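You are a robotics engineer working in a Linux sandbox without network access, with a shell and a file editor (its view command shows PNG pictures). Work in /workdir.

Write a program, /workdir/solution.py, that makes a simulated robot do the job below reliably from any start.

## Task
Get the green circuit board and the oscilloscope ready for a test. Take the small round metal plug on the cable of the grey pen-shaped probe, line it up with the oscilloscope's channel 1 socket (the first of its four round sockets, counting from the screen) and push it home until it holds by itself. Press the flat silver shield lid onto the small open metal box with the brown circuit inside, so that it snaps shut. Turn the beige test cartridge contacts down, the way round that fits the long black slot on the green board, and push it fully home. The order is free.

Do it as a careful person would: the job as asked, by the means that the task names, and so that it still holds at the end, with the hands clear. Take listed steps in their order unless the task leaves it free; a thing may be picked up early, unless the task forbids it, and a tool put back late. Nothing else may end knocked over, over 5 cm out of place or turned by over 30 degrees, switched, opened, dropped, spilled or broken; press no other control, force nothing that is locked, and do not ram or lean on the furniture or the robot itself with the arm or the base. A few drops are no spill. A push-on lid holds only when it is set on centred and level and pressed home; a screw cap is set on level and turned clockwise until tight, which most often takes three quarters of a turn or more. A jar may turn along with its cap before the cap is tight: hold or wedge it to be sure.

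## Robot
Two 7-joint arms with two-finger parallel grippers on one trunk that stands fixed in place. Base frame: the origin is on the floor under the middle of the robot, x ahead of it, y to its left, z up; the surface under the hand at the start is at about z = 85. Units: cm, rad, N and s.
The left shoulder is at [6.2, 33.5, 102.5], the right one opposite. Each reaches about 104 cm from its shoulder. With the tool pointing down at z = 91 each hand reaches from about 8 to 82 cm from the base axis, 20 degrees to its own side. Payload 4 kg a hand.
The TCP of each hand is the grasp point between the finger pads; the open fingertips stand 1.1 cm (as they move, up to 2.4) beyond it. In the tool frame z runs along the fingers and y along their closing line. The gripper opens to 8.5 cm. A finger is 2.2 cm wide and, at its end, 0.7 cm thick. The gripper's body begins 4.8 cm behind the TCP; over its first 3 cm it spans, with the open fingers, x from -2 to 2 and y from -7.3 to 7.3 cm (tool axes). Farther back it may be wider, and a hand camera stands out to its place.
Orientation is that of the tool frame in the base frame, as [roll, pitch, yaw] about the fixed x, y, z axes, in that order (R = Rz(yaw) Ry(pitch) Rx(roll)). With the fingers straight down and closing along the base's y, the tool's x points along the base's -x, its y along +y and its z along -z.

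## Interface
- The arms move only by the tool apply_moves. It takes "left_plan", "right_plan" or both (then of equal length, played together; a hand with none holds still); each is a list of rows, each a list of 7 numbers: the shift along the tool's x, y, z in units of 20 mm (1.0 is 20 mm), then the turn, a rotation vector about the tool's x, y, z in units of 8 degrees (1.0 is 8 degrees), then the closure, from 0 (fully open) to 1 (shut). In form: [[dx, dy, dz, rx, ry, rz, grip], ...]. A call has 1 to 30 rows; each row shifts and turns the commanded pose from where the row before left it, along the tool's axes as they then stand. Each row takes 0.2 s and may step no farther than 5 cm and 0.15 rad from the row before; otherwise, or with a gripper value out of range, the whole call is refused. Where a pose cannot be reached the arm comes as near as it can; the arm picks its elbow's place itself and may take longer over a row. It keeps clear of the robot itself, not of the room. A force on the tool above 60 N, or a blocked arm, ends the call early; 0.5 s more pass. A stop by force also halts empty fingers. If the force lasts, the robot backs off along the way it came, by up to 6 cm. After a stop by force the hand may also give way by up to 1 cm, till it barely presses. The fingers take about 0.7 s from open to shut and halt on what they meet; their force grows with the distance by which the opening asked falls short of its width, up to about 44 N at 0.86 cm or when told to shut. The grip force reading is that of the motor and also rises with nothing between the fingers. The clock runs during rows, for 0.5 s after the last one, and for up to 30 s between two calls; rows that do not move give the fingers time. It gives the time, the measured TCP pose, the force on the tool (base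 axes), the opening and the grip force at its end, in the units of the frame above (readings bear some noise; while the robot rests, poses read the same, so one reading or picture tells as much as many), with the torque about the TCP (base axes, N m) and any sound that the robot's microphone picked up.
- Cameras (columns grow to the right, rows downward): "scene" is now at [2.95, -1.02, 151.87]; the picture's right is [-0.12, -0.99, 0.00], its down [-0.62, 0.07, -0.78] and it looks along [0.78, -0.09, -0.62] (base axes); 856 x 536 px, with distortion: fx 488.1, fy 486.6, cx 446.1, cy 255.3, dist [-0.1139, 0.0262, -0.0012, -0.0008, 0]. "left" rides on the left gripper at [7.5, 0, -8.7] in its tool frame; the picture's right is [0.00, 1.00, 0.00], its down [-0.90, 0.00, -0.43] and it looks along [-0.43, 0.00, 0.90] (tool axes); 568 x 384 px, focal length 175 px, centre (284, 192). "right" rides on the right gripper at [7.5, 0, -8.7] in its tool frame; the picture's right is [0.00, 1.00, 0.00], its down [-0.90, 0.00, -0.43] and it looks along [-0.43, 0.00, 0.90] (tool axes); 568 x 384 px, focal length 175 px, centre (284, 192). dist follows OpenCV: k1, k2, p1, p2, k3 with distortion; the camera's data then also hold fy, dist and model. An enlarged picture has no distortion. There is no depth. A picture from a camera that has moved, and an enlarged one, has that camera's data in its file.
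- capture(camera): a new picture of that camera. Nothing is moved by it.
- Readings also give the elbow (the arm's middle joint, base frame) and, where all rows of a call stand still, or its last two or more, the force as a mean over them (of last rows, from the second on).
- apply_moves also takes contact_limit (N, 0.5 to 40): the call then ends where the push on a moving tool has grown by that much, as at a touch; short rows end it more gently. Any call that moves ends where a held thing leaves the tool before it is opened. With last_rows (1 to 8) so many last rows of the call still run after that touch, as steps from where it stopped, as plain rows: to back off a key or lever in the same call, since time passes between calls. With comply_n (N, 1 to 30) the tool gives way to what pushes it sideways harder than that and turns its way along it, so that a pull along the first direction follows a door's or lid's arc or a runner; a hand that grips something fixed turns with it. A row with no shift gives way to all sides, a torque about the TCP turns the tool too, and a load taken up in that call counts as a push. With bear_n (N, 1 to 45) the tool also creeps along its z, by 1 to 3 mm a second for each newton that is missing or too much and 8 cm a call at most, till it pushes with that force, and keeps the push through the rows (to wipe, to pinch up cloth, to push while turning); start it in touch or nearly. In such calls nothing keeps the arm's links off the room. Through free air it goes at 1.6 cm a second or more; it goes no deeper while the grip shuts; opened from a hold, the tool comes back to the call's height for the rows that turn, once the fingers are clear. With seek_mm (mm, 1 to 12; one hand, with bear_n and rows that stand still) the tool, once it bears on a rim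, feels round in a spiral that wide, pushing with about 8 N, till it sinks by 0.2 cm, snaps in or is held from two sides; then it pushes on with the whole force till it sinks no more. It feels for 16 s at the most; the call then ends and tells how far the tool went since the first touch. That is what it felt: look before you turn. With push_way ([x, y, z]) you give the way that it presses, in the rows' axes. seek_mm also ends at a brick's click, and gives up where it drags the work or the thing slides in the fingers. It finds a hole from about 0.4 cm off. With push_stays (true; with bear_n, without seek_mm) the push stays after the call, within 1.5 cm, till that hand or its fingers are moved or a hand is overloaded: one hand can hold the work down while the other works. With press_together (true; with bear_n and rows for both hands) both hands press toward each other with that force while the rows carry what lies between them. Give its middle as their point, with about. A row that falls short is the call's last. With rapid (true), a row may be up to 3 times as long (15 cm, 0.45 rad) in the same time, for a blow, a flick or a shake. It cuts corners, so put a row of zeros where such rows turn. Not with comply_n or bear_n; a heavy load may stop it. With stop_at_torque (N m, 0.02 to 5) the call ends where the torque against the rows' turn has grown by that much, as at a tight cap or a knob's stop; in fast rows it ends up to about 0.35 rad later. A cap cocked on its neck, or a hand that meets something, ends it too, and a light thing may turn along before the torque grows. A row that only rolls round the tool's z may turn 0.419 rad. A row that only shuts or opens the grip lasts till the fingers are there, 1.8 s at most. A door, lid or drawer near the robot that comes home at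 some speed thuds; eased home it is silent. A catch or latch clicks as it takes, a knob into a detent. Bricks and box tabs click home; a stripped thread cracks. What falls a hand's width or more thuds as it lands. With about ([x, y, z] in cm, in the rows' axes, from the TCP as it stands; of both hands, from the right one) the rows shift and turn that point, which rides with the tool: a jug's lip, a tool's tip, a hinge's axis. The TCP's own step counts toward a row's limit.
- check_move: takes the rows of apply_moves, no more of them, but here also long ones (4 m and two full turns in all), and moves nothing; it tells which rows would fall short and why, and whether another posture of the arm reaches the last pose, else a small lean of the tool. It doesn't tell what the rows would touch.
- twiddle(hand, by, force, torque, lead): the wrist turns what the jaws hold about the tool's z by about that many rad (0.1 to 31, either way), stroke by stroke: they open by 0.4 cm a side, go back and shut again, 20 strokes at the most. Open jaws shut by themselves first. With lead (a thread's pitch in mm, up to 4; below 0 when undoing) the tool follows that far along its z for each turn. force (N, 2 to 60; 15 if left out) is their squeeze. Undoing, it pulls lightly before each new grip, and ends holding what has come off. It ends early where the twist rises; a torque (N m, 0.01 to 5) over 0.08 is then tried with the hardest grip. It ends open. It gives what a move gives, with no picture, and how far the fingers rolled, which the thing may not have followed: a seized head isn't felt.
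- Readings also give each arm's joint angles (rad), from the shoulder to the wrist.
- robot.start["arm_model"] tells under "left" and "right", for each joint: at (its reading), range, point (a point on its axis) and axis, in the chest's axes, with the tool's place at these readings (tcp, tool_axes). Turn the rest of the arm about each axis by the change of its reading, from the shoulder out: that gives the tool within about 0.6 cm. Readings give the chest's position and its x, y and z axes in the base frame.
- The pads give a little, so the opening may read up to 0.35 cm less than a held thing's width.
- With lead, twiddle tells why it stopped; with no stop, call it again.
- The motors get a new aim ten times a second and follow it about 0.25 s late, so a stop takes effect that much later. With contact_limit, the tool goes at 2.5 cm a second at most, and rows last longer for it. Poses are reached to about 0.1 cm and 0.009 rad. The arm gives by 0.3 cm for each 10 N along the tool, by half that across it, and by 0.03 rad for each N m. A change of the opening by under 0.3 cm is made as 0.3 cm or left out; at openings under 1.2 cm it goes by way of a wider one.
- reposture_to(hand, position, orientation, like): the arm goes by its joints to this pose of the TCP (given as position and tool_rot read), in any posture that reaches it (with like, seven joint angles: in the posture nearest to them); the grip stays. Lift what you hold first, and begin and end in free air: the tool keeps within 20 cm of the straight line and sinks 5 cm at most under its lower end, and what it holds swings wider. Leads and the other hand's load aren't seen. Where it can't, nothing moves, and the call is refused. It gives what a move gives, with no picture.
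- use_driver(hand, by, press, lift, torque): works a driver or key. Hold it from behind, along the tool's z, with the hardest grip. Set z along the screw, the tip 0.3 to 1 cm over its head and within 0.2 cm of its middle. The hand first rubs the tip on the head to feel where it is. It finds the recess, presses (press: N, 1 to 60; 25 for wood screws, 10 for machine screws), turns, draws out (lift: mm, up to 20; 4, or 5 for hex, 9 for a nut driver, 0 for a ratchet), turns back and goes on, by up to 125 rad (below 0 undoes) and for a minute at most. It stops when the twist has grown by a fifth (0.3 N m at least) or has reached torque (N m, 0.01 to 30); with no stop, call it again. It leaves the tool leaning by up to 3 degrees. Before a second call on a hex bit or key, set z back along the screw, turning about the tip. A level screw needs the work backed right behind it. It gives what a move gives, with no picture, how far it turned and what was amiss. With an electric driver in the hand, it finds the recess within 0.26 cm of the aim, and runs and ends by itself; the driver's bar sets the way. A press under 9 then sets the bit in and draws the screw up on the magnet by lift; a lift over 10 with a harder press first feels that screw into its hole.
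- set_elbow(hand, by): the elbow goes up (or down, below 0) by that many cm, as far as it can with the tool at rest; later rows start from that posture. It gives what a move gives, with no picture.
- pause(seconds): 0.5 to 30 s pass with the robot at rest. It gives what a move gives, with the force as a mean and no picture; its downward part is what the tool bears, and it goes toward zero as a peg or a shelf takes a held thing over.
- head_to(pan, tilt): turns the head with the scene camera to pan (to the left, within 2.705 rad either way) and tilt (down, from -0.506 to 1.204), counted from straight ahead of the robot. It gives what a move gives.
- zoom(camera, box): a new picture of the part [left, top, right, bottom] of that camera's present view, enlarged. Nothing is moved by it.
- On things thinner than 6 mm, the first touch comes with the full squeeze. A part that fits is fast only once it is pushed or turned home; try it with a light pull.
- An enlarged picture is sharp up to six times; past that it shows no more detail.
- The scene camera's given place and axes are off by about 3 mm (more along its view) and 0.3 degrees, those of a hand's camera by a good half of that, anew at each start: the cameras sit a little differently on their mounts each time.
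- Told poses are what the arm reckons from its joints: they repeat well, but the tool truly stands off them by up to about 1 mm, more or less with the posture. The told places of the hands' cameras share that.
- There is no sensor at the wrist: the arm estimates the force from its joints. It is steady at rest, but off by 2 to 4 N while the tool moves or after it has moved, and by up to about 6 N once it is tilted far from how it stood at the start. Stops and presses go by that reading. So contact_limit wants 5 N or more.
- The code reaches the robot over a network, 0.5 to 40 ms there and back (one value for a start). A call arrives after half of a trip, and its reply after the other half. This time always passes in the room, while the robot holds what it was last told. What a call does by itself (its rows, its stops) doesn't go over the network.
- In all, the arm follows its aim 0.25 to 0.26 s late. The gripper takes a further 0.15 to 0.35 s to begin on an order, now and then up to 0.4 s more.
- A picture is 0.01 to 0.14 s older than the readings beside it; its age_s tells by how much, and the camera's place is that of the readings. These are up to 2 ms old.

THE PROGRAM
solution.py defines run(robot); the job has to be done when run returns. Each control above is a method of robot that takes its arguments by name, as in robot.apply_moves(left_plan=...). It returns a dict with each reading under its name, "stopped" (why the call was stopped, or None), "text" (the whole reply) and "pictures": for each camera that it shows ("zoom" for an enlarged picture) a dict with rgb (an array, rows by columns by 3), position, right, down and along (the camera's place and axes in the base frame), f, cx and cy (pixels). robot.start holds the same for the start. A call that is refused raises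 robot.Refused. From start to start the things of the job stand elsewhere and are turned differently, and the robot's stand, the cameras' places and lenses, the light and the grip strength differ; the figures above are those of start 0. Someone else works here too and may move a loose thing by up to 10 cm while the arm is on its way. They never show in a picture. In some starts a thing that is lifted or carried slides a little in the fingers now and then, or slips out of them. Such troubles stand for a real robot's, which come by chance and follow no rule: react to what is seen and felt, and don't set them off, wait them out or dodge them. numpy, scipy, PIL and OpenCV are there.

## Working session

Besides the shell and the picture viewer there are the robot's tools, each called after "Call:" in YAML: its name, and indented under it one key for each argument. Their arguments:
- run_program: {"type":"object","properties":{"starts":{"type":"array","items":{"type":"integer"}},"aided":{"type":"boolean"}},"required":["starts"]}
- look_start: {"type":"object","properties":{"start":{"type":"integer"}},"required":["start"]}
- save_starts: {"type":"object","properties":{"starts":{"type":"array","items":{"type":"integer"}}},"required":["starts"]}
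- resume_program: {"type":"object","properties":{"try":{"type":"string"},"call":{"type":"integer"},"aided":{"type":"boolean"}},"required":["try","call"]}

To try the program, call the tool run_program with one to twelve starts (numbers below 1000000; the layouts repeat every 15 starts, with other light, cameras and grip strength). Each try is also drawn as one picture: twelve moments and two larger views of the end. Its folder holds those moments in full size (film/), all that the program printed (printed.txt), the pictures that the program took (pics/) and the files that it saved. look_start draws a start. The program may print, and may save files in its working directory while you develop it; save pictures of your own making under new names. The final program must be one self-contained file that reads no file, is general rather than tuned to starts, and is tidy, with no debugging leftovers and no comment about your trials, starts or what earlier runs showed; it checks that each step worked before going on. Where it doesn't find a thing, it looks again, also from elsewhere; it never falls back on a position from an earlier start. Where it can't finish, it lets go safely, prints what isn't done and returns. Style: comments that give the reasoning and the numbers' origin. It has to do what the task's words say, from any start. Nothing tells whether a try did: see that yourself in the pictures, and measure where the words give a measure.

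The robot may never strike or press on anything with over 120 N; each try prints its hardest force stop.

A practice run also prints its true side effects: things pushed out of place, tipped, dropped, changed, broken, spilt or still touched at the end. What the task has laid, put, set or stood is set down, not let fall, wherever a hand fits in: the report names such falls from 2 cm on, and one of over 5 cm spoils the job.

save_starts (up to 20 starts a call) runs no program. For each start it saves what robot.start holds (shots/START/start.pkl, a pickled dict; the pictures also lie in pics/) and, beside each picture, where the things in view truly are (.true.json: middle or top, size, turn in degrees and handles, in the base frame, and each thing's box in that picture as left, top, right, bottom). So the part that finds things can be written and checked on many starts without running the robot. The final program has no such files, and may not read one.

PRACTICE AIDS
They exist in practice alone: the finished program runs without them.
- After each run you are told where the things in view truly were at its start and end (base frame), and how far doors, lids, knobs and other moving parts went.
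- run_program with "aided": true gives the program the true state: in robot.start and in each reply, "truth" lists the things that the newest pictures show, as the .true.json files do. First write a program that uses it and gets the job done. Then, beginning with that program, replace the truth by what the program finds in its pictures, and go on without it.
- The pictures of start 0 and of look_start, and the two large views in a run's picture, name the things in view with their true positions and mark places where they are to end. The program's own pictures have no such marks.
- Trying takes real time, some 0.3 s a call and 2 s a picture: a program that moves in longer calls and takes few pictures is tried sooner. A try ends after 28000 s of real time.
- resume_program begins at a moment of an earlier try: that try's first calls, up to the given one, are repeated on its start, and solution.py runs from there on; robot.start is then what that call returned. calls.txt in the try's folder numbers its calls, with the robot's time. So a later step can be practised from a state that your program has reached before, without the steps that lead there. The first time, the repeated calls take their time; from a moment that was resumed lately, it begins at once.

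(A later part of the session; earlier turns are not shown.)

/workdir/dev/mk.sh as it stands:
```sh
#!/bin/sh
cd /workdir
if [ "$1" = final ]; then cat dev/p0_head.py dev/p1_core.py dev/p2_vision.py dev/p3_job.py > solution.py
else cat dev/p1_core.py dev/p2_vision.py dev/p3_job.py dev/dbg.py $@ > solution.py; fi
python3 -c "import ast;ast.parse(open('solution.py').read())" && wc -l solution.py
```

```bash
cd /workdir; for s in 63; do echo == $s; sed -n '3,200p' runs/029_start$s/log.txt | grep -v "push d\|most turned" | cut -c1-165; done; grep -h "lined up" runs/029_start*/log.txt | cut -c1-100;  grep -h "^ *[0-9.]* rim" runs/029_start*/log.txt | cut -c1-120; grep -h -A1 "lined up" runs/029_start*/log.txt | grep "push d" | cut -c1-80
```

```text
== 63
 25.4 locate box head [ 48.8    9.1   87.39 -80.     1.  ] [0.86]
 30.4 unfold left [-15.  -9.  27.  96.   2.  83.  12.] [-0. 20.  1. 72.  0. 88.  1.] 5.0 s
 34.8 locate box v3 [ 49.2    9.6   87.39 -80.     1.  ] [0.92]
 34.8 measure box v4 [ 49.24   9.57  87.43 -80.41   0.  ] match [0.91]
 35.9 locate lid head [72.3 36.8 85.6 90.   1. ] [0.99]
 44.0 locate lid v5 [72.5 37.5 85.6 90.   1. ] [1.]
 44.0 measure lid v6 [72.54 37.52 85.58 89.87  0.  ] match [1.   0.79]
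 46.5 measure lid v7 [72.52 37.49 85.56 89.87  0.  ] match [1.]
 52.0   call 35 STOP stopped in row 11 (left hand): the force on the tool changed by as much as was asked; the  []
 55.1 seize lid call 37 opening 7.36 grip 20.7 F [1.  0.  0.1] tcp z 86.78 in tool [-0.01  0.01  1.22]
 59.9   call 38 STOP stopped in row 15 (left hand): the held thing left the tool; the commanded pose is now the []
 59.9 #38 Trouble: stopped in row 15 (left hand): the held thing left the tool; the commanded pose is now the measured one.
 70.5 locate lid v8 [ 65.58  37.04  85.6  106.     1.  ] [1.   0.97 0.91]
 72.5 locate lid v9 [ 65.58  37.04  85.6  104.     1.  ] [1.   0.97 0.91]
 72.5 measure lid v10 [ 65.6   37.05  85.55 -75.06   0.  ] match [1. 1. 1. 1.]
 77.5 locate lid v11 [ 65.6   37.05  85.6  106.     1.  ] [1.   0.97 0.9 ]
 77.5 measure lid v12 [ 65.59  37.05  85.55 -75.12   0.  ] match [1. 1. 1. 1.]
 83.4 measure lid v13 [ 65.6   37.03  85.54 -75.12   0.  ] match [1. 1. 1. 1.]
 90.3   call 56 STOP stopped in row 10 (left hand): the force on the tool changed by as much as was asked; the  []
 93.4 seize lid call 58 opening 6.22 grip 2.3 F [-1.1 -0.8  8.1] tcp z 87.41 in tool [-0.13 -0.02  1.87]
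 93.4 #58 Trouble: the left hand missed the lid.
 98.6 locate lid v14 [ 65.6   37.23  85.6  106.     1.  ] [1.   0.97 0.91]
 98.6 measure lid v15 [ 65.59  37.24  85.57 -74.78   0.  ] match [1. 1. 1. 1.]
105.2 locate lid v16 [ 65.69  37.24  85.6  106.     1.  ] [1.   0.96 0.9 ]
105.2 measure lid v17 [ 65.64  37.27  85.52 -74.98   0.  ] match [1. 1. 1. 1.]
111.8 measure lid v18 [ 65.65  37.27  85.54 -74.86   0.  ] match [1. 1. 1. 1.]
118.5   call 73 STOP stopped in row 10 (left hand): the force on the tool changed by as much as was asked; the  []
121.4 seize lid call 75 opening 5.59 grip 18.1 F [-0.1 -0.6  0.4] tcp z 87.27 in tool [0.   0.01 1.73]
127.0 #77 STAGED DROP (0, -3.3, 15) [46.05  8.92 91.48]
129.3 #79 Trouble: staged drop.
137.2 locate lid v19 [ 45.84   8.62  86.7  108.     1.  ] [0.82 0.83 0.82]
137.2 measure lid v20 [ 45.36   8.45  86.84 -71.96  31.71] match [0.97 0.97 0.71 0.71]
148.8 measure lid v21 [ 45.42   8.44  86.83 -71.99  31.42] match [1. 1. 1. 1.]
159.8 seize lid call 94 opening 7.36 grip 20.8 F [-0.1  0.4 -0.4] tcp z 88.19 in tool [ 0.15 -0.04  1.36]
159.8 LAY DOWN lid
166.8   call 98 STOP stopped in row 11 (left hand): the force on the tool changed by as much as was asked; the  []
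178.0 locate lid v22 [37.16 32.1  85.6  90.    1.  ] [1.   0.96 0.9 ]
178.0 measure lid v23 [ 37.15  32.01  85.3  -89.69   0.  ] match [1. 1. 1. 1.]
183.9 measure lid v24 [ 37.15  31.99  85.3  -89.78   0.  ] match [1. 1. 1. 1.]
190.0   call 110 STOP stopped in row 8 (left hand): the force on the tool changed by as much as was asked; the c []
192.8 seize lid call 112 opening 5.59 grip 17.6 F [-0.3  0.1 -0.9] tcp z 87.05 in tool [-0.04 -0.01  1.75]
195.2   call 113 STOP stopped in row 10 (left hand): the held thing left the tool; the commanded pose is now the []
195.2 #113 Trouble: stopped in row 10 (left hand): the held thing left the tool; the commanded pose is now the measured one.
203.6 locate lid v25 [ 42.08  26.04  85.6  100.     1.  ] [0.99 0.97 0.9 ]
210.0 locate lid v26 [ 42.08  26.04  85.6  100.     1.  ] [0.99 0.97 0.91]
210.0 measure lid v27 [ 42.14  26.08  85.42 -81.01   0.  ] match [1. 1. 1. 1.]
217.1 locate lid v28 [ 42.14  26.08  85.6  100.     1.  ] [0.99 0.97 0.9 ]
217.1 measure lid v29 [ 42.15  26.15  85.45 -80.89   0.  ] match [1. 1. 1. 1.]
222.9 measure lid v30 [ 42.1   26.13  85.44 -80.94   0.  ] match [1. 1. 1. 1.]
228.9   call 131 STOP stopped in row 8 (left hand): the force on the tool changed by as much as was asked; the c []
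231.4 seize lid call 133 opening 4.88 grip 1.1 F [ 1.4 -0.1  6.9] tcp z 87.47 in tool [0.03 0.12 2.03]
231.4 #133 Trouble: the left hand missed the lid.
238.9 locate lid v31 [ 41.9   26.03  85.6  100.     1.  ] [0.99 0.97 0.91]
238.9 measure lid v32 [ 41.82  26.02  85.45 -80.96   0.  ] match [1. 1. 1. 1.]
243.8 locate lid v33 [41.82 26.02 85.6  98.    1.  ] [0.99 0.97 0.91]
243.8 measure lid v34 [ 41.85  26.03  85.47 -80.97   0.  ] match [1. 1. 1. 1.]
249.4 measure lid v35 [ 41.83  26.    85.45 -80.99   0.  ] match [1. 1. 1. 1.]
256.1   call 148 STOP stopped in row 11 (left hand): the force on the tool changed by as much as was asked; the  []
259.2 seize lid call 150 opening 7.36 grip 17.9 F [-0.3  0.6  0.2] tcp z 86.53 in tool [-0.   -0.01  1.08]
261.7 rim v36 OK [-0.03 -0.02 -0.02  0.02 -0.02 -0.03] [1.]
261.7 grip left lid v37 [-0.02 -0.01  0.17] [-0.01  0.13 -0.03] match 1.00 4 open 7.36
263.6 lined up lid call 154 [-0.02  0.06  0.41  0.24  0.01  0.04] twist 39 strain 0.22 lean 0 q7 -49
268.9   call 158   ['heard: snap']
273.0 DONE lid call 162 by sight moved [-0.08 -0.03  0.36  0.03  0.08 -0.15] match 0.98 at [49.2   9.64 87.57]
273.0 #162 result True
150.8 lined up lid call 93 [ 0.05 -0.    0.39 -0.14  0.25 -0.06] twist 93 strain 0.53 lean 0 q7 -79
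121.2 lined up lid call 76 [ 0.05 -0.06  0.28  0.2  -0.15  0.34] twist -27 strain 0.16 lean 0 q7 37
131.9 lined up lid call 77 [ 0.09  0.03  0.34  0.14  0.29 -0.04] twist -84 strain 0.48 lean 0 q7 57
263.6 lined up lid call 154 [-0.02  0.06  0.41  0.24  0.01  0.04] twist 39 strain 0.22 lean 0 q7 -49
133.0 lined up lid call 77 [-0.09  0.02  0.33  0.15 -0.17  0.15] twist 121 strain 0.69 lean 0 q7 -10
148.9 lined up lid call 95 [-0.04  0.02  0.39  0.24 -0.2  -0.01] twist 94 strain 0.53 lean 1 q7 -83
191.5 lined up lid call 112 [ 0.06  0.01  0.38  0.16 -0.2  -0.33] twist -9 strain 0.15 lean 0 q7 -5
120.2 lined up lid call 74 [-0.05  0.    0.44 -0.36  0.2   0.25] twist 125 strain 0.71 lean 0 q7 -10
155.4 lined up lid call 97 [-0.04 -0.09  0.41  0.18 -0.14  0.45] twist 109 strain 0.62 lean 0 q7 -75
202.1 lined up lid call 115 [-0.05  0.02  0.27  0.03 -0.08 -0.08] twist 58 strain 0.33 lean 0 q7 -36
160.2 lined up lid call 100 [-0.    0.02  0.41  0.07 -0.12 -0.07] twist 120 strain 0.69 lean 0 q7 -1
115.6 lined up lid call 83 [ 0.06  0.02  0.37 -0.28  0.01  0.1 ] twist 12 strain 0.46 lean 0 q7 -5
148.6 rim v19 OK [-0.02 -0.03 -0.09 -0.01  0.01  0.01] [1.]
119.2 rim v14 OK [-0.04 -0.02  0.07 -0.01  0.    0.03] [1.]
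129.7 rim v14 OK [0.04 0.08 0.01 0.   0.   0.36] [0.85]
261.7 rim v36 OK [-0.03 -0.02 -0.02  0.02 -0.02 -0.03] [1.]
131.0 rim v14 OK [ 0.03 -0.01  0.01  0.   -0.   -0.08] [1.]
147.0 rim v19 OK [ 0.03 -0.02  0.04  0.01 -0.01 -0.03] [1.]
189.3 rim v21 OK [-0.02 -0.01  0.02 -0.    0.01 -0.05] [1.]
118.1 rim v14 OK [-0.03 -0.06  0.02  0.   -0.   -0.03] [1.]
153.5 rim v20 OK [-0.02  0.08  0.02  0.01  0.01 -0.66] [0.81]
200.0 rim v24 OK [-0.02  0.03  0.01 -0.   -0.   -0.01] [0.93]
158.0 rim v21 OK [ 0.03 -0.1  -0.    0.   -0.01 -0.5 ] [1.]
113.7 rim v18 OK [ 0.08 -0.01  0.01 -0.01  0.02 -0.03] [1.]
152.1    push d 0.07 [-0.08  0.01 -0.07  0.26 -0.16 -0.07] F [-0.2 -0.1 -1.5] le
122.5    push d 0.14 [-0.12 -0.02 -0.14  0.2  -0.15 -0.18] F [0.4 0.1 0. ] left 
133.2    push d 0.04 [ 0.03  0.04 -0.04 -0.21 -0.12 -0.15] F [ 0.9 -0.6  0.7] le
265.0    push d 0.15 [ 0.    0.01 -0.15 -0.1   0.31  0.09] F [-0.3  1.2  0.2] le
134.3    push d 0.07 [-0.06  0.01 -0.07  0.26 -0.17  0.15] F [ 0.2 -0.7  0.2] le
150.2    push d 0.10 [-0.02  0.02 -0.1   0.24 -0.2  -0.01] F [ 0.5 -0.7  0.4] le
192.8    push d 0.08 [-0.02  0.05 -0.08 -0.29 -0.08  0.13] F [ 3.8 -0.3 -0.7] le
121.5    push d 0.11 [ 0.   -0.02 -0.11  0.21 -0.2  -0.27] F [0.4 0.2 0.1] left 
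156.7    push d 0.09 [ 0.01 -0.05 -0.09 -0.16  0.26 -0.06] F [ 0.7 -1.3 -0.6] le
203.5    push d 0.09 [ 0.01  0.04 -0.09  0.03 -0.08 -0.08] F [-0.3  0.5 -0.2] le
161.5    push d 0.09 [-0.03  0.04 -0.09  0.07 -0.12 -0.07] F [-0.3  0.3 -0.1] le
116.9    push d 0.13 [-0.01 -0.05 -0.13 -0.28  0.01  0.1 ] F [ 1.  -0.2  0.3] le
```

```bash
cd /workdir; sed -n '35,37p;55,59p;131,133p' runs/029_start63/calls.txt | cut -c1-400; grep -h "seize lid" runs/02[6-9]_start*/log.txt | awk '{print $NF, $7}' | tr -d ']' | sort -n | awk '$2>7{printf "%s ", $1} END{print ""}'; grep -H "seize lid" runs/02[2-9]_start*/log.txt | awk '$7<7.0 && ($7<5.3 || $7>5.9)' | cut -c1-150
```

```text
35 52.0 s apply_moves
36 53.4 s apply_moves
37 55.1 s apply_moves
55 87.8 s apply_moves
56 90.3 s apply_moves
57 91.6 s apply_moves
58 93.4 s apply_moves
59 94.8 s apply_moves
131 228.9 s apply_moves
132 230.1 s apply_moves
133 231.4 s apply_moves
1.06 1.08 1.11 1.13 1.16 1.16 1.18 1.19 1.21 1.21 1.21 1.21 1.21 1.22 1.22 1.22 1.22 1.22 1.23 1.23 1.23 1.23 1.23 1.23 1.23 1.24 1.24 1.24 1.24 1.24 1.24 1.24 1.24 1.24 1.24 1.24 1.24 1.24 1.24 1.24 1.24 1.24 1.24 1.24 1.24 1.25 1.25 1.25 1.25 1.25 1.25 1.25 1.25 1.25 1.25 1.26 1.26 1.26 1.26 1.26 1.26 1.26 1.26 1.27 1.27 1.27 1.27 1.27 1.28 1.28 1.28 1.28 1.28 1.28 1.29 1.29 1.29 1.29 1.31 1.31 1.31 1.31 1.32 1.32 1.34 1.34 1.34 1.35 1.36 1.38 
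runs/026_start85/log.txt:159.7 seize lid call 110 opening 6.59 grip 1.1 F [ 0.9 -0.2  3.3] tcp z 87.41 in tool [-0.    0.07  1.82]
runs/026_start85/log.txt:189.2 seize lid call 127 opening 6.64 grip 0.9 F [ 0.3 -1.1  2.7] tcp z 87.34 in tool [ 0.01 -0.02  1.77]
runs/026_start85/log.txt:218.5 seize lid call 144 opening 6.64 grip 1.0 F [-0.5 -0.7  1.6] tcp z 87.34 in tool [ 0.05 -0.01  1.78]
runs/026_start85/log.txt:247.8 seize lid call 161 opening 6.69 grip 0.8 F [-0.1 -1.6  2.4] tcp z 87.37 in tool [0.02 0.09 1.79]
runs/026_start85/log.txt:277.0 seize lid call 178 opening 6.59 grip 0.7 F [ 1.4 -0.6  3.3] tcp z 87.41 in tool [0.03 0.09 1.85]
runs/026_start85/log.txt:305.9 seize lid call 195 opening 6.59 grip 0.3 F [-0.2  0.3  2.6] tcp z 87.38 in tool [0.06 0.08 1.79]
runs/029_start63/log.txt:231.4 seize lid call 133 opening 4.88 grip 1.1 F [ 1.4 -0.1  6.9] tcp z 87.47 in tool [0.03 0.12 2.03]
```

```bash
cd /workdir; sh dev/mk.sh
```

```text
1391 solution.py
```

Call:
run_program:
  starts: [92,93,94,95,96,97,98,99,100,102,103,104]

```text
start 92: the program ran to its end; ended at 235 s after 154 calls; force stops 0; side effects: none; picture: runs/030_start92/film.png
truly, at the start (base frame, cm): probe plug middle [71.3, -59.0, 85.7], turned -90.0 degrees; oscilloscope middle [96.7, 2.8, 94.3], turned -90.0 degrees; modulator box middle [63.5, 29.4, 86.4], turned -178.0 degrees; circuit board middle [66.7, 0.6, 86.3], turned -90.0 degrees; scrap tin middle [48.5, -19.0, 87.0], turned -90.0 degrees
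truly, at the end (base frame, cm): probe plug middle [88.7, 0.9, 88.4], turned -91.0 degrees; oscilloscope middle [96.7, 2.8, 94.3], turned -90.0 degrees; modulator box middle [63.5, 29.4, 86.4], turned -178.0 degrees; circuit board middle [66.7, 0.6, 86.3], turned -90.0 degrees; frequency button middle [91.1, 17.0, 98.4], slid to -0.0 (shut 0.0, open 0.2); peak volts button middle [91.1, 17.0, 96.4], slid to -0.0 (shut 0.0, open 0.2); trace up button middle [91.1, 17.0, 94.4], slid to -0.0 (shut 0.0, open 0.2); auto button middle [91.1, -7.3, 99.2], slid to -0.0 (shut 0.0, open 0.2); test cartridge middle [60.2, -0.2, 89.9], turned -90.0 degrees; volts knob middle [90.5, -3.9, 94.0], turned to 0.0 degrees (shut 0.0, open 270.0); trace down button middle [91.1, 17.0, 92.4], slid to -0.0 (shut 0.0, open 0.2); run stop button middle [91.1, -10.7, 99.2], slid to -0.0 (shut 0.0, open 0.2); timebase knob middle [90.5, -7.7, 94.0], turned to 0.0 degrees (shut 0.0, open 270.0); trigger level knob middle [90.5, -11.2, 94.0], turned to 135.0 degrees (shut 0.0, open 270.0); oscilloscope power button middle [91.1, 15.6, 88.0], slid to -0.0 (shut 0.0, open 0.2); wire middle [72.0, 14.5, 85.4]
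truly, parts that move: channel switch slides from 0 (shut) to 4 (open) mm: 0 at the start, 0 to 0 on the way, 0 at the end; board power switch slides from 0 (shut) to 5 (open) mm: 0 at the start, 0 to 0 on the way, 0 at the end; output button slides from 0 (shut) to 2 (open) mm: -0 at the start, -0 to -0 on the way, -0 at the end; voltage dial turns from 0 (shut) to 270 (open) degrees: 0 at the start, 0 to 0 on the way, 0 at the end; extractor switch turns from 0 (shut) to 24 (open) degrees: -0 at the start, -0 to -0 on the way, -0 at the end; power supply switch turns from 0 (shut) to 24 (open) degrees: -0 at the start, -0 to -0 on the way, -0 at the end; volts knob turns from 0 (shut) to 270 (open) degrees: 0 at the start, 0 to 0 on the way, 0 at the end; timebase knob turns from 0 (shut) to 270 (open) degrees: 0 at the start, 0 to 0 on the way, 0 at the end
234.8 #154 All three steps are done.

start 93: the program ran to its end; ended at 287 s after 194 calls; force stops 0; side effects: none; picture: runs/030_start93/film.png
truly, at the start (base frame, cm): probe plug middle [71.3, -54.0, 85.7], turned -90.0 degrees; oscilloscope middle [96.7, 7.8, 94.3], turned -90.0 degrees; modulator box middle [48.9, 9.5, 86.4], turned 100.0 degrees; circuit board middle [66.7, 5.6, 86.3], turned -90.0 degrees; scrap tin middle [48.5, -14.0, 87.0], turned -90.0 degrees
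truly, at the end (base frame, cm): probe plug middle [88.6, 5.9, 88.3], turned -90.0 degrees; oscilloscope middle [96.7, 7.8, 94.3], turned -90.0 degrees; modulator box middle [49.0, 9.6, 86.4], turned 100.0 degrees; circuit board middle [66.8, 5.6, 86.3], turned -90.0 degrees; frequency button middle [91.1, 22.0, 98.4], slid to -0.0 (shut 0.0, open 0.2); peak volts button middle [91.1, 22.0, 96.4], slid to -0.0 (shut 0.0, open 0.2); trace up button middle [91.1, 22.0, 94.4], slid to -0.0 (shut 0.0, open 0.2); test cartridge middle [60.2, 4.8, 89.9], turned -90.0 degrees; auto button middle [91.1, -2.3, 99.2], slid to -0.0 (shut 0.0, open 0.2); volts knob middle [90.5, 1.1, 94.0], turned to 0.0 degrees (shut 0.0, open 270.0); trace down button middle [91.1, 22.0, 92.4], slid to -0.0 (shut 0.0, open 0.2); run stop button middle [91.1, -5.7, 99.2], slid to -0.0 (shut 0.0, open 0.2); timebase knob middle [90.5, -2.7, 94.0], turned to 0.0 degrees (shut 0.0, open 270.0); oscilloscope power button middle [91.1, 20.6, 88.0], slid to -0.0 (shut 0.0, open 0.2); wire middle [72.0, 19.6, 85.4]; wire middle [71.4, 19.8, 85.4]
truly, parts that move: channel switch slides from 0 (shut) to 4 (open) mm: 0 at the start, 0 to 0 on the way, 0 at the end; output button slides from 0 (shut) to 2 (open) mm: -0 at the start, -0 to -0 on the way, -0 at the end; voltage dial turns from 0 (shut) to 270 (open) degrees: 0 at the start, 0 to 0 on the way, 0 at the end; extractor switch turns from 0 (shut) to 24 (open) degrees: -0 at the start, -0 to -0 on the way, -0 at the end; reset button slides from 0 (shut) to 2 (open) mm: -0 at the start, -0 to -0 on the way, -0 at the end; board power switch slides from 0 (shut) to 5 (open) mm: 0 at the start, 0 to 0 on the way, 0 at the end; auto button slides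 from 0 (shut) to 2 (open) mm: -0 at the start, -0 to -0 on the way, -0 at the end; volts knob turns from 0 (shut) to 270 (open) degrees: 0 at the start, 0 to 0 on the way, 0 at the end
 54.7 #38 Trouble: stopped in row 6 (left hand): the held thing left the tool; the commanded pose is now the measured one.
 91.1 #57 Trouble: stopped in row 18 (left hand): the held thing left the tool; the commanded pose is now the measured one.
286.8 #194 All three steps are done.

start 94: the program ran to its end; ended at 256 s after 161 calls; force stops 0; side effects: none; picture: runs/030_start94/film.png
truly, at the start (base frame, cm): probe plug middle [71.3, -54.0, 85.7], turned -90.0 degrees; oscilloscope middle [96.7, 7.8, 94.3], turned -90.0 degrees; modulator box middle [47.4, 6.1, 86.4], turned 178.0 degrees; circuit board middle [75.7, 7.9, 86.3], turned 6.0 degrees; scrap tin middle [48.5, -14.0, 87.0], turned -90.0 degrees; power connector middle [54.7, 14.6, 86.2], turned -161.0 degrees; pulled capacitor middle [54.6, 16.8, 85.5], turned 105.0 degrees; pulled capacitor middle [56.0, 19.9, 85.5], turned -56.0 degrees
truly, at the end (base frame, cm): probe plug middle [88.8, 5.8, 88.3], turned -90.0 degrees; oscilloscope middle [96.9, 7.8, 94.3], turned -89.0 degrees; modulator box middle [47.4, 6.1, 86.4], turned 178.0 degrees; circuit board middle [75.7, 5.4, 86.3], turned 6.0 degrees; frequency button middle [91.0, 22.0, 98.4], slid to -0.0 (shut 0.0, open 0.2); peak volts button middle [91.0, 22.0, 96.4], slid to -0.0 (shut 0.0, open 0.2); test cartridge middle [77.1, -1.2, 89.9], turned 6.0 degrees; trace up button middle [91.0, 22.0, 94.4], slid to -0.0 (shut 0.0, open 0.2); auto button middle [91.5, -2.3, 99.2], slid to -0.0 (shut 0.0, open 0.2);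 trace down button middle [91.0, 22.0, 92.4], slid to -0.0 (shut 0.0, open 0.2); volts knob middle [90.8, 1.0, 94.0], turned to 0.0 degrees (shut 0.0, open 270.0); board power switch middle [69.0, -5.4, 87.3], slid to -0.0 (shut 0.0, open 0.5); run stop button middle [91.5, -5.7, 99.2], slid to -0.0 (shut 0.0, open 0.2); timebase knob middle [90.9, -2.8, 94.0], turned to 0.0 degrees (shut 0.0, open 270.0); wire middle [61.5, 10.1, 85.5]; wire middle [61.6, 10.8, 85.4]
truly, parts that move: channel switch slides from 0 (shut) to 4 (open) mm: -0 at the start, -0 to -0 on the way, 0 at the end; frequency button slides from 0 (shut) to 2 (open) mm: -0 at the start, -0 to -0 on the way, -0 at the end; peak volts button slides from 0 (shut) to 2 (open) mm: -0 at the start, -0 to -0 on the way, -0 at the end; trace up button slides from 0 (shut) to 2 (open) mm: -0 at the start, -0 to -0 on the way, -0 at the end; output button slides from 0 (shut) to 2 (open) mm: -0 at the start, -0 to -0 on the way, -0 at the end; oscilloscope power button slides from 0 (shut) to 2 (open) mm: -0 at the start, -0 to -0 on the way, -0 at the end; voltage dial turns from 0 (shut) to 270 (open) degrees: 0 at the start, 0 to 0 on the way, 0 at the end; extractor switch turns from 0 (shut) to 24 (open) degrees: -0 at the start, -0 to -0 on the way, -0 at the end
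256.2 #161 All three steps are done.

start 95: the program ran to its end; ended at 223 s after 154 calls; force stops 0; side effects: none; picture: runs/030_start95/film.png
truly, at the start (base frame, cm): probe plug middle [71.3, -59.0, 85.7], turned -90.0 degrees; oscilloscope middle [96.7, 2.8, 94.3], turned -90.0 degrees; modulator box middle [64.0, 28.6, 86.4], turned 46.0 degrees; circuit board middle [66.7, 0.6, 86.3], turned -90.0 degrees; scrap tin middle [48.5, -19.0, 87.0], turned -90.0 degrees; board power switch middle [56.6, 8.3, 87.3], slid to 0.0 (shut 0.0, open 0.5)
truly, at the end (base frame, cm): probe plug middle [89.0, 0.8, 88.3], turned -90.0 degrees; oscilloscope middle [97.0, 2.9, 94.3], turned -88.0 degrees; modulator box middle [64.0, 28.6, 86.4], turned 46.0 degrees; circuit board middle [66.8, 0.6, 86.3], turned -90.0 degrees; frequency button middle [91.0, 16.9, 98.4], slid to -0.0 (shut 0.0, open 0.2); peak volts button middle [91.0, 16.9, 96.4], slid to -0.0 (shut 0.0, open 0.2); trace up button middle [91.0, 16.9, 94.4], slid to -0.0 (shut 0.0, open 0.2); auto button middle [91.7, -7.3, 99.2], slid to -0.0 (shut 0.0, open 0.2); test cartridge middle [60.3, -0.2, 89.9], turned -90.0 degrees; trace down button middle [91.0, 16.9, 92.4], slid to -0.0 (shut 0.0, open 0.2); volts knob middle [91.1, -4.0, 94.0], turned to 0.0 degrees (shut 0.0, open 270.0); run stop button middle [91.9, -10.7, 99.2], slid to -0.0 (shut 0.0, open 0.2); timebase knob middle [91.2, -7.8, 94.0], turned to 0.0 degrees (shut 0.0, open 270.0); oscilloscope power button middle [91.1, 15.6, 88.0], slid to -0.0 (shut 0.0, open 0.2); wire middle [72.0, 14.5, 85.4]; trigger level knob middle [91.3, -11.3, 94.0], turned to 135.0 degrees (shut 0.0, open 270.0)
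truly, parts that move: board power switch slides from 0 (shut) to 5 (open) mm: 0 at the start, 0 to 0 on the way, 0 at the end; channel switch slides from 0 (shut) to 4 (open) mm: 0 at the start, 0 to 0 on the way, 0 at the end; output button slides from 0 (shut) to 2 (open) mm: -0 at the start, -0 to -0 on the way, -0 at the end; voltage dial turns from 0 (shut) to 270 (open) degrees: 0 at the start, 0 to 0 on the way, 0 at the end; extractor switch turns from 0 (shut) to 24 (open) degrees: -0 at the start, -0 to -0 on the way, -0 at the end; reset button slides from 0 (shut) to 2 (open) mm: -0 at the start, -0 to -0 on the way, -0 at the end; volts knob turns from 0 (shut) to 270 (open) degrees: 0 at the start, 0 to 0 on the way, 0 at the end; timebase knob turns from 0 (shut) to 270 (open) degrees: 0 at the start, 0 to 0 on the way, 0 at the end
222.7 #154 All three steps are done.

start 96: the program ran to its end; ended at 223 s after 153 calls; force stops 0; side effects: none; picture: runs/030_start96/film.png
truly, at the start (base frame, cm): probe plug middle [71.3, -54.0, 85.7], turned -90.0 degrees; oscilloscope middle [96.7, 7.8, 94.3], turned -90.0 degrees; modulator box middle [63.5, 26.3, 86.4], turned 177.0 degrees; circuit board middle [66.7, 5.6, 86.3], turned -90.0 degrees; scrap tin middle [48.5, -14.0, 87.0], turned -90.0 degrees
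truly, at the end (base frame, cm): probe plug middle [88.7, 5.9, 88.3], turned -91.0 degrees; oscilloscope middle [96.7, 7.8, 94.3], turned -90.0 degrees; modulator box middle [63.6, 26.3, 86.4], turned 177.0 degrees; circuit board middle [66.7, 5.6, 86.3], turned -90.0 degrees; frequency button middle [91.1, 22.0, 98.4], slid to -0.0 (shut 0.0, open 0.2); peak volts button middle [91.1, 22.0, 96.4], slid to -0.0 (shut 0.0, open 0.2); trace up button middle [91.1, 22.0, 94.4], slid to -0.0 (shut 0.0, open 0.2); auto button middle [91.2, -2.3, 99.2], slid to -0.0 (shut 0.0, open 0.2); test cartridge middle [60.2, 4.8, 89.9], turned -90.0 degrees; volts knob middle [90.6, 1.1, 94.0], turned to 0.0 degrees (shut 0.0, open 270.0); trace down button middle [91.1, 22.0, 92.4], slid to -0.0 (shut 0.0, open 0.2); run stop button middle [91.2, -5.7, 99.2], slid to -0.0 (shut 0.0, open 0.2); timebase knob middle [90.6, -2.7, 94.0], turned to 0.0 degrees (shut 0.0, open 270.0); oscilloscope power button middle [91.1, 20.6, 88.0], slid to -0.0 (shut 0.0, open 0.2); trigger level knob middle [90.6, -6.2, 94.0], turned to 135.0 degrees (shut 0.0, open 270.0); wire middle [72.0, 19.6, 85.4]
truly, parts that move: channel switch slides from 0 (shut) to 4 (open) mm: 0 at the start, 0 to 0 on the way, 0 at the end; board power switch slides from 0 (shut) to 5 (open) mm: 0 at the start, 0 to 0 on the way, 0 at the end; output button slides from 0 (shut) to 2 (open) mm: -0 at the start, -0 to -0 on the way, -0 at the end; voltage dial turns from 0 (shut) to 270 (open) degrees: 0 at the start, 0 to 0 on the way, 0 at the end; extractor switch turns from 0 (shut) to 24 (open) degrees: -0 at the start, -0 to -0 on the way, -0 at the end; reset button slides from 0 (shut) to 2 (open) mm: -0 at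 the start, -0 to -0 on the way, -0 at the end; volts knob turns from 0 (shut) to 270 (open) degrees: 0 at the start, 0 to 0 on the way, 0 at the end; timebase knob turns from 0 (shut) to 270 (open) degrees: 0 at the start, 0 to 0 on the way, 0 at the end
222.7 #153 All three steps are done.

start 97: the program ran to its end; ended at 290 s after 185 calls; force stops 0; side effects: none; picture: runs/030_start97/film.png
truly, at the start (base frame, cm): probe plug middle [71.3, -54.0, 85.7], turned -90.0 degrees; oscilloscope middle [96.7, 7.8, 94.3], turned -90.0 degrees; modulator box middle [51.4, 37.1, 86.4], turned -51.0 degrees; circuit board middle [66.7, 5.6, 86.3], turned -90.0 degrees; scrap tin middle [48.5, -14.0, 87.0], turned -90.0 degrees; board power switch middle [56.6, 13.3, 87.3], slid to 0.0 (shut 0.0, open 0.5)
truly, at the end (base frame, cm): probe plug middle [88.9, 5.8, 88.4], turned -90.0 degrees; oscilloscope middle [96.9, 7.8, 94.3], turned -89.0 degrees; modulator box middle [51.4, 37.0, 86.4], turned -51.0 degrees; circuit board middle [66.7, 5.6, 86.3], turned -90.0 degrees; frequency button middle [91.1, 22.0, 98.4], slid to -0.0 (shut 0.0, open 0.2); peak volts button middle [91.1, 22.0, 96.4], slid to -0.0 (shut 0.0, open 0.2); trace up button middle [91.1, 22.0, 94.4], slid to -0.0 (shut 0.0, open 0.2); auto button middle [91.5, -2.3, 99.2], slid to -0.0 (shut 0.0, open 0.2); test cartridge middle [60.2, 4.8, 89.9], turned -90.0 degrees; trace down button middle [91.1, 22.0, 92.4], slid to -0.0 (shut 0.0, open 0.2); volts knob middle [90.9, 1.1, 94.0], turned to -0.0 degrees (shut 0.0, open 270.0); run stop button middle [91.6, -5.7, 99.2], slid to -0.0 (shut 0.0, open 0.2); timebase knob middle [91.0, -2.7, 94.0], turned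 to -0.0 degrees (shut 0.0, open 270.0); oscilloscope power button middle [91.2, 20.6, 88.0], slid to -0.0 (shut 0.0, open 0.2); wire middle [72.0, 19.5, 85.4]; wire middle [71.4, 19.7, 85.4]
truly, parts that move: board power switch slides from 0 (shut) to 5 (open) mm: 0 at the start, 0 to 0 on the way, 0 at the end; channel switch slides from 0 (shut) to 4 (open) mm: 0 at the start, 0 to 0 on the way, 0 at the end; output button slides from 0 (shut) to 2 (open) mm: -0 at the start, -0 to -0 on the way, -0 at the end; voltage dial turns from 0 (shut) to 270 (open) degrees: 0 at the start, 0 to 0 on the way, 0 at the end; extractor switch turns from 0 (shut) to 24 (open) degrees: -0 at the start, -0 to -0 on the way, -0 at the end; timebase knob turns from 0 (shut) to 270 (open) degrees: 0 at the start, 0 to 0 on the way, -0 at the end; volts knob turns from 0 (shut) to 270 (open) degrees: 0 at the start, 0 to 0 on the way, -0 at the end; reset button slides from 0 (shut) to 2 (open) mm: -0 at the start, -0 to -0 on the way, -0 at the end
233.7 #149 Trouble: the plug did not snap home.
289.9 #185 All three steps are done.

start 98: the program ran to its end; ended at 221 s after 156 calls; force stops 0; side effects: none; picture: runs/030_start98/film.png
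truly, at the start (base frame, cm): probe plug middle [71.3, -64.0, 85.7], turned -90.0 degrees; oscilloscope middle [96.6, -2.2, 94.3], turned -90.0 degrees; modulator box middle [47.7, 23.2, 86.4], turned 67.0 degrees; circuit board middle [66.7, -4.4, 86.3], turned -90.0 degrees; scrap tin middle [48.5, -24.0, 87.0], turned -90.0 degrees; reset button middle [56.5, -11.7, 86.7], slid to -0.0 (shut 0.0, open 0.2); board power switch middle [56.6, 3.3, 87.3], slid to 0.0 (shut 0.0, open 0.5)
truly, at the end (base frame, cm): probe plug middle [88.9, -4.2, 88.3], turned -90.0 degrees; oscilloscope middle [96.9, -2.1, 94.3], turned -89.0 degrees; modulator box middle [47.8, 23.1, 86.4], turned 66.0 degrees; circuit board middle [66.7, -4.4, 86.3], turned -90.0 degrees; frequency button middle [91.1, 12.0, 98.4], slid to -0.0 (shut 0.0, open 0.2); peak volts button middle [91.1, 12.0, 96.4], slid to -0.0 (shut 0.0, open 0.2); trace up button middle [91.1, 12.0, 94.4], slid to -0.0 (shut 0.0, open 0.2); auto button middle [91.4, -12.3, 99.2], slid to -0.0 (shut 0.0, open 0.2); test cartridge middle [60.2, -5.2, 89.9], turned -90.0 degrees; trace down button middle [91.1, 12.0, 92.4], slid to -0.0 (shut 0.0, open 0.2); volts knob middle [90.8, -8.9, 94.0], turned to 0.0 degrees (shut 0.0, open 270.0); run stop button middle [91.5, -15.7, 99.2], slid to -0.0 (shut 0.0, open 0.2); timebase knob middle [90.9, -12.7, 94.0], turned to 0.0 degrees (shut 0.0, open 270.0); oscilloscope power button middle [91.1, 10.6, 88.0], slid to -0.0 (shut 0.0, open 0.2); wire middle [72.0, 9.5, 85.4]; trigger level knob middle [90.9, -16.2, 94.0], turned to 135.0 degrees (shut 0.0, open 270.0)
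truly, parts that move: reset button slides from 0 (shut) to 2 (open) mm: -0 at the start, -0 to -0 on the way, -0 at the end; board power switch slides from 0 (shut) to 5 (open) mm: 0 at the start, 0 to 0 on the way, 0 at the end; channel switch slides from 0 (shut) to 4 (open) mm: 0 at the start, 0 to 0 on the way, 0 at the end; output button slides from 0 (shut) to 2 (open) mm: -0 at the start, -0 to -0 on the way, -0 at the end; oscilloscope power button slides from 0 (shut) to 2 (open) mm: -0 at the start, -0 to -0 on the way, -0 at the end; voltage dial turns from 0 (shut) to 270 (open) degrees: 0 at the start, 0 to 0 on the way, 0 at the end; extractor switch turns from 0 (shut) to 24 (open) degrees: -0 at the start, -0 to -0 on the way, -0 at the end; auto button slides from 0 (shut) to 2 (open) mm: -0 at the start, -0 to -0 on the way, -0 at the end
221.1 #156 All three steps are done.

start 99: the program ran to its end; ended at 219 s after 153 calls; force stops 0; side effects: none; picture: runs/030_start99/film.png
truly, at the start (base frame, cm): probe plug middle [71.3, -54.0, 85.7], turned -90.0 degrees; oscilloscope middle [96.7, 7.8, 94.3], turned -90.0 degrees; modulator box middle [65.1, 37.3, 86.4], turned -142.0 degrees; circuit board middle [66.7, 5.6, 86.3], turned -90.0 degrees; scrap tin middle [48.5, -14.0, 87.0], turned -90.0 degrees; board power switch middle [56.6, 13.3, 87.3], slid to 0.0 (shut 0.0, open 0.5)
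truly, at the end (base frame, cm): probe plug middle [88.6, 5.9, 88.3], turned -90.0 degrees; oscilloscope middle [96.7, 7.8, 94.3], turned -90.0 degrees; modulator box middle [65.1, 37.3, 86.4], turned -142.0 degrees; circuit board middle [66.7, 5.6, 86.3], turned -90.0 degrees; frequency button middle [91.1, 22.0, 98.4], slid to -0.0 (shut 0.0, open 0.2); peak volts button middle [91.1, 22.0, 96.4], slid to -0.0 (shut 0.0, open 0.2); test cartridge middle [60.2, 4.8, 89.9], turned -90.0 degrees; trace up button middle [91.1, 22.0, 94.4], slid to -0.0 (shut 0.0, open 0.2); auto button middle [91.1, -2.3, 99.2], slid to -0.0 (shut 0.0, open 0.2); volts knob middle [90.5, 1.1, 94.0], turned to 0.0 degrees (shut 0.0, open 270.0); trace down button middle [91.1, 22.0, 92.4], slid to -0.0 (shut 0.0, open 0.2); run stop button middle [91.1, -5.7, 99.2], slid to -0.0 (shut 0.0, open 0.2); timebase knob middle [90.5, -2.7, 94.0], turned to 0.0 degrees (shut 0.0, open 270.0); oscilloscope power button middle [91.1, 20.6, 88.0], slid to -0.0 (shut 0.0, open 0.2); board power switch middle [56.7, 13.4, 87.3], slid to 0.0 (shut 0.0, open 0.5); wire middle [72.0, 19.5, 85.4]
truly, parts that move: board power switch slides from 0 (shut) to 5 (open) mm: 0 at the start, 0 to 0 on the way, 0 at the end; channel switch slides from 0 (shut) to 4 (open) mm: 0 at the start, 0 to 0 on the way, 0 at the end; output button slides from 0 (shut) to 2 (open) mm: -0 at the start, -0 to -0 on the way, -0 at the end; voltage dial turns from 0 (shut) to 270 (open) degrees: 0 at the start, 0 to 0 on the way, 0 at the end; extractor switch turns from 0 (shut) to 24 (open) degrees: -0 at the start, -0 to -0 on the way, -0 at the end; volts knob turns from 0 (shut) to 270 (open) degrees: 0 at the start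, 0 to 0 on the way, 0 at the end; reset button slides from 0 (shut) to 2 (open) mm: -0 at the start, -0 to -0 on the way, -0 at the end; auto button slides from 0 (shut) to 2 (open) mm: -0 at the start, -0 to -0 on the way, -0 at the end
219.0 #153 All three steps are done.

start 100: the program ran to its end; ended at 231 s after 161 calls; force stops 0; side effects: none; picture: runs/030_start100/film.png
truly, at the start (base frame, cm): probe plug middle [71.3, -49.0, 85.7], turned -90.0 degrees; oscilloscope middle [96.7, 12.8, 94.3], turned -90.0 degrees; modulator box middle [63.7, 36.0, 86.4], turned 104.0 degrees; circuit board middle [66.7, 10.6, 86.3], turned -90.0 degrees; scrap tin middle [48.5, -9.0, 87.0], turned -90.0 degrees; board power switch middle [56.6, 18.3, 87.3], slid to 0.0 (shut 0.0, open 0.5)
truly, at the end (base frame, cm): probe plug middle [88.9, 10.9, 88.4], turned -91.0 degrees; oscilloscope middle [96.9, 12.9, 94.3], turned -89.0 degrees; modulator box middle [63.9, 36.0, 86.4], turned 103.0 degrees; circuit board middle [66.7, 10.6, 86.3], turned -90.0 degrees; frequency button middle [91.1, 27.0, 98.4], slid to -0.0 (shut 0.0, open 0.2); peak volts button middle [91.1, 27.0, 96.4], slid to -0.0 (shut 0.0, open 0.2); test cartridge middle [60.2, 9.8, 89.9], turned -90.0 degrees; trace up button middle [91.1, 27.0, 94.4], slid to -0.0 (shut 0.0, open 0.2); auto button middle [91.5, 2.7, 99.2], slid to -0.0 (shut 0.0, open 0.2); trace down button middle [91.1, 27.0, 92.4], slid to -0.0 (shut 0.0, open 0.2); volts knob middle [90.9, 6.1, 94.0], turned to 0.0 degrees (shut 0.0, open 270.0); run stop button middle [91.6, -0.7, 99.2], slid to -0.0 (shut 0.0, open 0.2); timebase knob middle [91.0, 2.3, 94.0], turned to 0.0 degrees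 (shut 0.0, open 270.0); board power switch middle [56.7, 18.3, 87.3], slid to 0.0 (shut 0.0, open 0.5); wire middle [72.0, 24.5, 85.4]; wire middle [71.4, 24.7, 85.4]
truly, parts that move: board power switch slides from 0 (shut) to 5 (open) mm: 0 at the start, 0 to 0 on the way, 0 at the end; channel switch slides from 0 (shut) to 4 (open) mm: 0 at the start, 0 to 0 on the way, 0 at the end; output button slides from 0 (shut) to 2 (open) mm: -0 at the start, -0 to -0 on the way, -0 at the end; voltage dial turns from 0 (shut) to 270 (open) degrees: 0 at the start, 0 to 0 on the way, 0 at the end; extractor switch turns from 0 (shut) to 24 (open) degrees: -0 at the start, -0 to -0 on the way, -0 at the end; timebase knob turns from 0 (shut) to 270 (open) degrees: 0 at the start, 0 to 0 on the way, 0 at the end; reset button slides from 0 (shut) to 2 (open) mm: -0 at the start, -0 to -0 on the way, -0 at the end; auto button slides from 0 (shut) to 2 (open) mm: -0 at the start, -0 to -0 on the way, -0 at the end
230.8 #161 All three steps are done.

start 102: the program ran to its end; ended at 231 s after 159 calls; force stops 0; side effects: none; picture: runs/030_start102/film.png
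truly, at the start (base frame, cm): probe plug middle [71.3, -54.0, 85.7], turned -90.0 degrees; oscilloscope middle [96.7, 7.8, 94.3], turned -90.0 degrees; modulator box middle [56.5, 33.9, 86.4], turned -31.0 degrees; circuit board middle [66.7, 5.6, 86.3], turned -90.0 degrees; scrap tin middle [48.5, -14.0, 87.0], turned -90.0 degrees
truly, at the end (base frame, cm): probe plug middle [88.8, 5.9, 88.4], turned -91.0 degrees; oscilloscope middle [96.9, 7.8, 94.3], turned -89.0 degrees; modulator box middle [56.6, 33.9, 86.4], turned -31.0 degrees; circuit board middle [66.8, 5.6, 86.3], turned -90.0 degrees; frequency button middle [91.1, 22.0, 98.4], slid to -0.0 (shut 0.0, open 0.2); peak volts button middle [91.1, 22.0, 96.4], slid to -0.0 (shut 0.0, open 0.2); trace up button middle [91.1, 22.0, 94.4], slid to -0.0 (shut 0.0, open 0.2); test cartridge middle [60.2, 4.8, 89.9], turned -90.0 degrees; auto button middle [91.4, -2.3, 99.2], slid to -0.0 (shut 0.0, open 0.2); volts knob middle [90.8, 1.1, 94.0], turned to 0.0 degrees (shut 0.0, open 270.0); trace down button middle [91.1, 22.0, 92.4], slid to -0.0 (shut 0.0, open 0.2); run stop button middle [91.5, -5.7, 99.2], slid to -0.0 (shut 0.0, open 0.2); timebase knob middle [90.9, -2.7, 94.0], turned to 0.0 degrees (shut 0.0, open 270.0); oscilloscope power button middle [91.2, 20.6, 88.0], slid to -0.0 (shut 0.0, open 0.2); wire middle [72.0, 19.5, 85.4]; wire middle [71.4, 19.7, 85.4]
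truly, parts that move: channel switch slides from 0 (shut) to 4 (open) mm: 0 at the start, 0 to 0 on the way, 0 at the end; board power switch slides from 0 (shut) to 5 (open) mm: 0 at the start, 0 to 0 on the way, 0 at the end; output button slides from 0 (shut) to 2 (open) mm: -0 at the start, -0 to -0 on the way, -0 at the end; voltage dial turns from 0 (shut) to 270 (open) degrees: 0 at the start, 0 to 0 on the way, 0 at the end; extractor switch turns from 0 (shut) to 24 (open) degrees: -0 at the start, -0 to -0 on the way, -0 at the end; timebase knob turns from 0 (shut) to 270 (open) degrees: 0 at the start, 0 to 0 on the way, 0 at the end; volts knob turns from 0 (shut) to 270 (open) degrees: 0 at the start, 0 to 0 on the way, 0 at the end; reset button slides from 0 (shut) to 2 (open) mm: -0 at the start, -0 to -0 on the way, -0 at the end
230.6 #159 All three steps are done.

start 103: the program ran to its end; ended at 228 s after 157 calls; force stops 0; side effects: none; picture: runs/030_start103/film.png
truly, at the start (base frame, cm): probe plug middle [71.3, -54.0, 85.7], turned -90.0 degrees; oscilloscope middle [96.7, 7.8, 94.3], turned -90.0 degrees; modulator box middle [59.2, 32.5, 86.4], turned -175.0 degrees; circuit board middle [71.4, 6.0, 86.3], turned 2.0 degrees; scrap tin middle [48.5, -14.0, 87.0], turned -90.0 degrees; power connector middle [51.0, 14.4, 86.2], turned -166.0 degrees; pulled capacitor middle [57.1, 17.3, 85.5], turned 129.0 degrees; wire middle [56.2, 10.2, 85.4]
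truly, at the end (base frame, cm): probe plug middle [88.6, 5.9, 88.3], turned -90.0 degrees; oscilloscope middle [96.7, 7.8, 94.3], turned -90.0 degrees; modulator box middle [59.2, 32.5, 86.4], turned -175.0 degrees; circuit board middle [71.4, 6.0, 86.3], turned 2.0 degrees; frequency button middle [91.1, 22.0, 98.4], slid to -0.0 (shut 0.0, open 0.2); test cartridge middle [72.4, -0.5, 89.9], turned 1.0 degrees; peak volts button middle [91.1, 22.0, 96.4], slid to -0.0 (shut 0.0, open 0.2); trace up button middle [91.1, 22.0, 94.4], slid to -0.0 (shut 0.0, open 0.2); auto button middle [91.1, -2.3, 99.2], slid to -0.0 (shut 0.0, open 0.2); volts knob middle [90.5, 1.1, 94.0], turned to 0.0 degrees (shut 0.0, open 270.0); trace down button middle [91.1, 22.0, 92.4], slid to -0.0 (shut 0.0, open 0.2); run stop button middle [91.1, -5.7, 99.2], slid to -0.0 (shut 0.0, open 0.2); board power switch middle [64.0, -4.3, 87.3], slid to -0.0 (shut 0.0, open 0.5); timebase knob middle [90.5, -2.7, 94.0], turned to 0.0 degrees (shut 0.0, open 270.0); oscilloscope power button middle [91.1, 20.6, 88.0], slid to -0.0 (shut 0.0, open 0.2); trigger level knob middle [90.5, -6.2, 94.0], turned to 135.0 degrees (shut 0.0, open 270.0)
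truly, parts that move: channel switch slides from 0 (shut) to 4 (open) mm: 0 at the start, 0 to 0 on the way, 0 at the end; output button slides from 0 (shut) to 2 (open) mm: -0 at the start, -0 to -0 on the way, -0 at the end; extractor switch turns from 0 (shut) to 24 (open) degrees: -0 at the start, -0 to -0 on the way, -0 at the end; oscilloscope power button slides from 0 (shut) to 2 (open) mm: -0 at the start, -0 to -0 on the way, -0 at the end; voltage dial turns from 0 (shut) to 270 (open) degrees: 0 at the start, 0 to 0 on the way, 0 at the end; board power switch slides from 0 (shut) to 5 (open) mm: 0 at the start, 0 to 0 on the way, -0 at the end; volts knob turns from 0 (shut) to 270 (open) degrees: 0 at the start, 0 to 0 on the way, 0 at the end; timebase knob turns from 0 (shut) to 270 (open) degrees: 0 at the start, 0 to 0 on the way, 0 at the end
227.8 #157 All three steps are done.

start 104: the program ran to its end; ended at 224 s after 157 calls; force stops 0; side effects: none; picture: runs/030_start104/film.png
truly, at the start (base frame, cm): probe plug middle [71.3, -54.0, 85.7], turned -90.0 degrees; oscilloscope middle [96.7, 7.8, 94.3], turned -90.0 degrees; modulator box middle [60.0, 27.6, 86.4], turned -25.0 degrees; circuit board middle [69.1, 4.2, 86.3], turned -86.0 degrees; scrap tin middle [48.5, -14.0, 87.0], turned -90.0 degrees; board power switch middle [58.5, 11.2, 87.3], slid to 0.0 (shut 0.0, open 0.5)
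truly, at the end (base frame, cm): probe plug middle [88.7, 5.9, 88.3], turned -91.0 degrees; oscilloscope middle [96.8, 7.8, 94.3], turned -89.0 degrees; modulator box middle [60.0, 27.6, 86.4], turned -25.0 degrees; circuit board middle [69.1, 4.2, 86.3], turned -86.0 degrees; frequency button middle [91.1, 22.0, 98.4], slid to -0.0 (shut 0.0, open 0.2); peak volts button middle [91.1, 22.0, 96.4], slid to -0.0 (shut 0.0, open 0.2); test cartridge middle [62.7, 3.0, 89.9], turned -87.0 degrees; trace up button middle [91.1, 22.0, 94.4], slid to -0.0 (shut 0.0, open 0.2); auto button middle [91.3, -2.3, 99.2], slid to -0.0 (shut 0.0, open 0.2); volts knob middle [90.7, 1.1, 94.0], turned to 0.0 degrees (shut 0.0, open 270.0); trace down button middle [91.1, 22.0, 92.4], slid to -0.0 (shut 0.0, open 0.2); run stop button middle [91.3, -5.7, 99.2], slid to -0.0 (shut 0.0, open 0.2); timebase knob middle [90.7, -2.7, 94.0], turned to 0.0 degrees (shut 0.0, open 270.0); board power switch middle [58.6, 11.2, 87.3], slid to 0.0 (shut 0.0, open 0.5); oscilloscope power button middle [91.1, 20.6, 88.0], slid to -0.0 (shut 0.0, open 0.2); wire middle [73.5, 18.4, 85.4]
truly, parts that move: board power switch slides from 0 (shut) to 5 (open) mm: 0 at the start, 0 to 0 on the way, 0 at the end; oscilloscope power button slides from 0 (shut) to 2 (open) mm: -0 at the start, -0 to -0 on the way, -0 at the end; channel switch slides from 0 (shut) to 4 (open) mm: 0 at the start, 0 to 0 on the way, 0 at the end; output button slides from 0 (shut) to 2 (open) mm: -0 at the start, -0 to -0 on the way, -0 at the end; voltage dial turns from 0 (shut) to 270 (open) degrees: 0 at the start, 0 to 0 on the way, 0 at the end; extractor switch turns from 0 (shut) to 24 (open) degrees: -0 at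 the start, -0 to -0 on the way, -0 at the end; timebase knob turns from 0 (shut) to 270 (open) degrees: 0 at the start, 0 to 0 on the way, 0 at the end; reset button slides from 0 (shut) to 2 (open) mm: -0 at the start, -0 to -0 on the way, -0 at the end
224.0 #157 All three steps are done.
```

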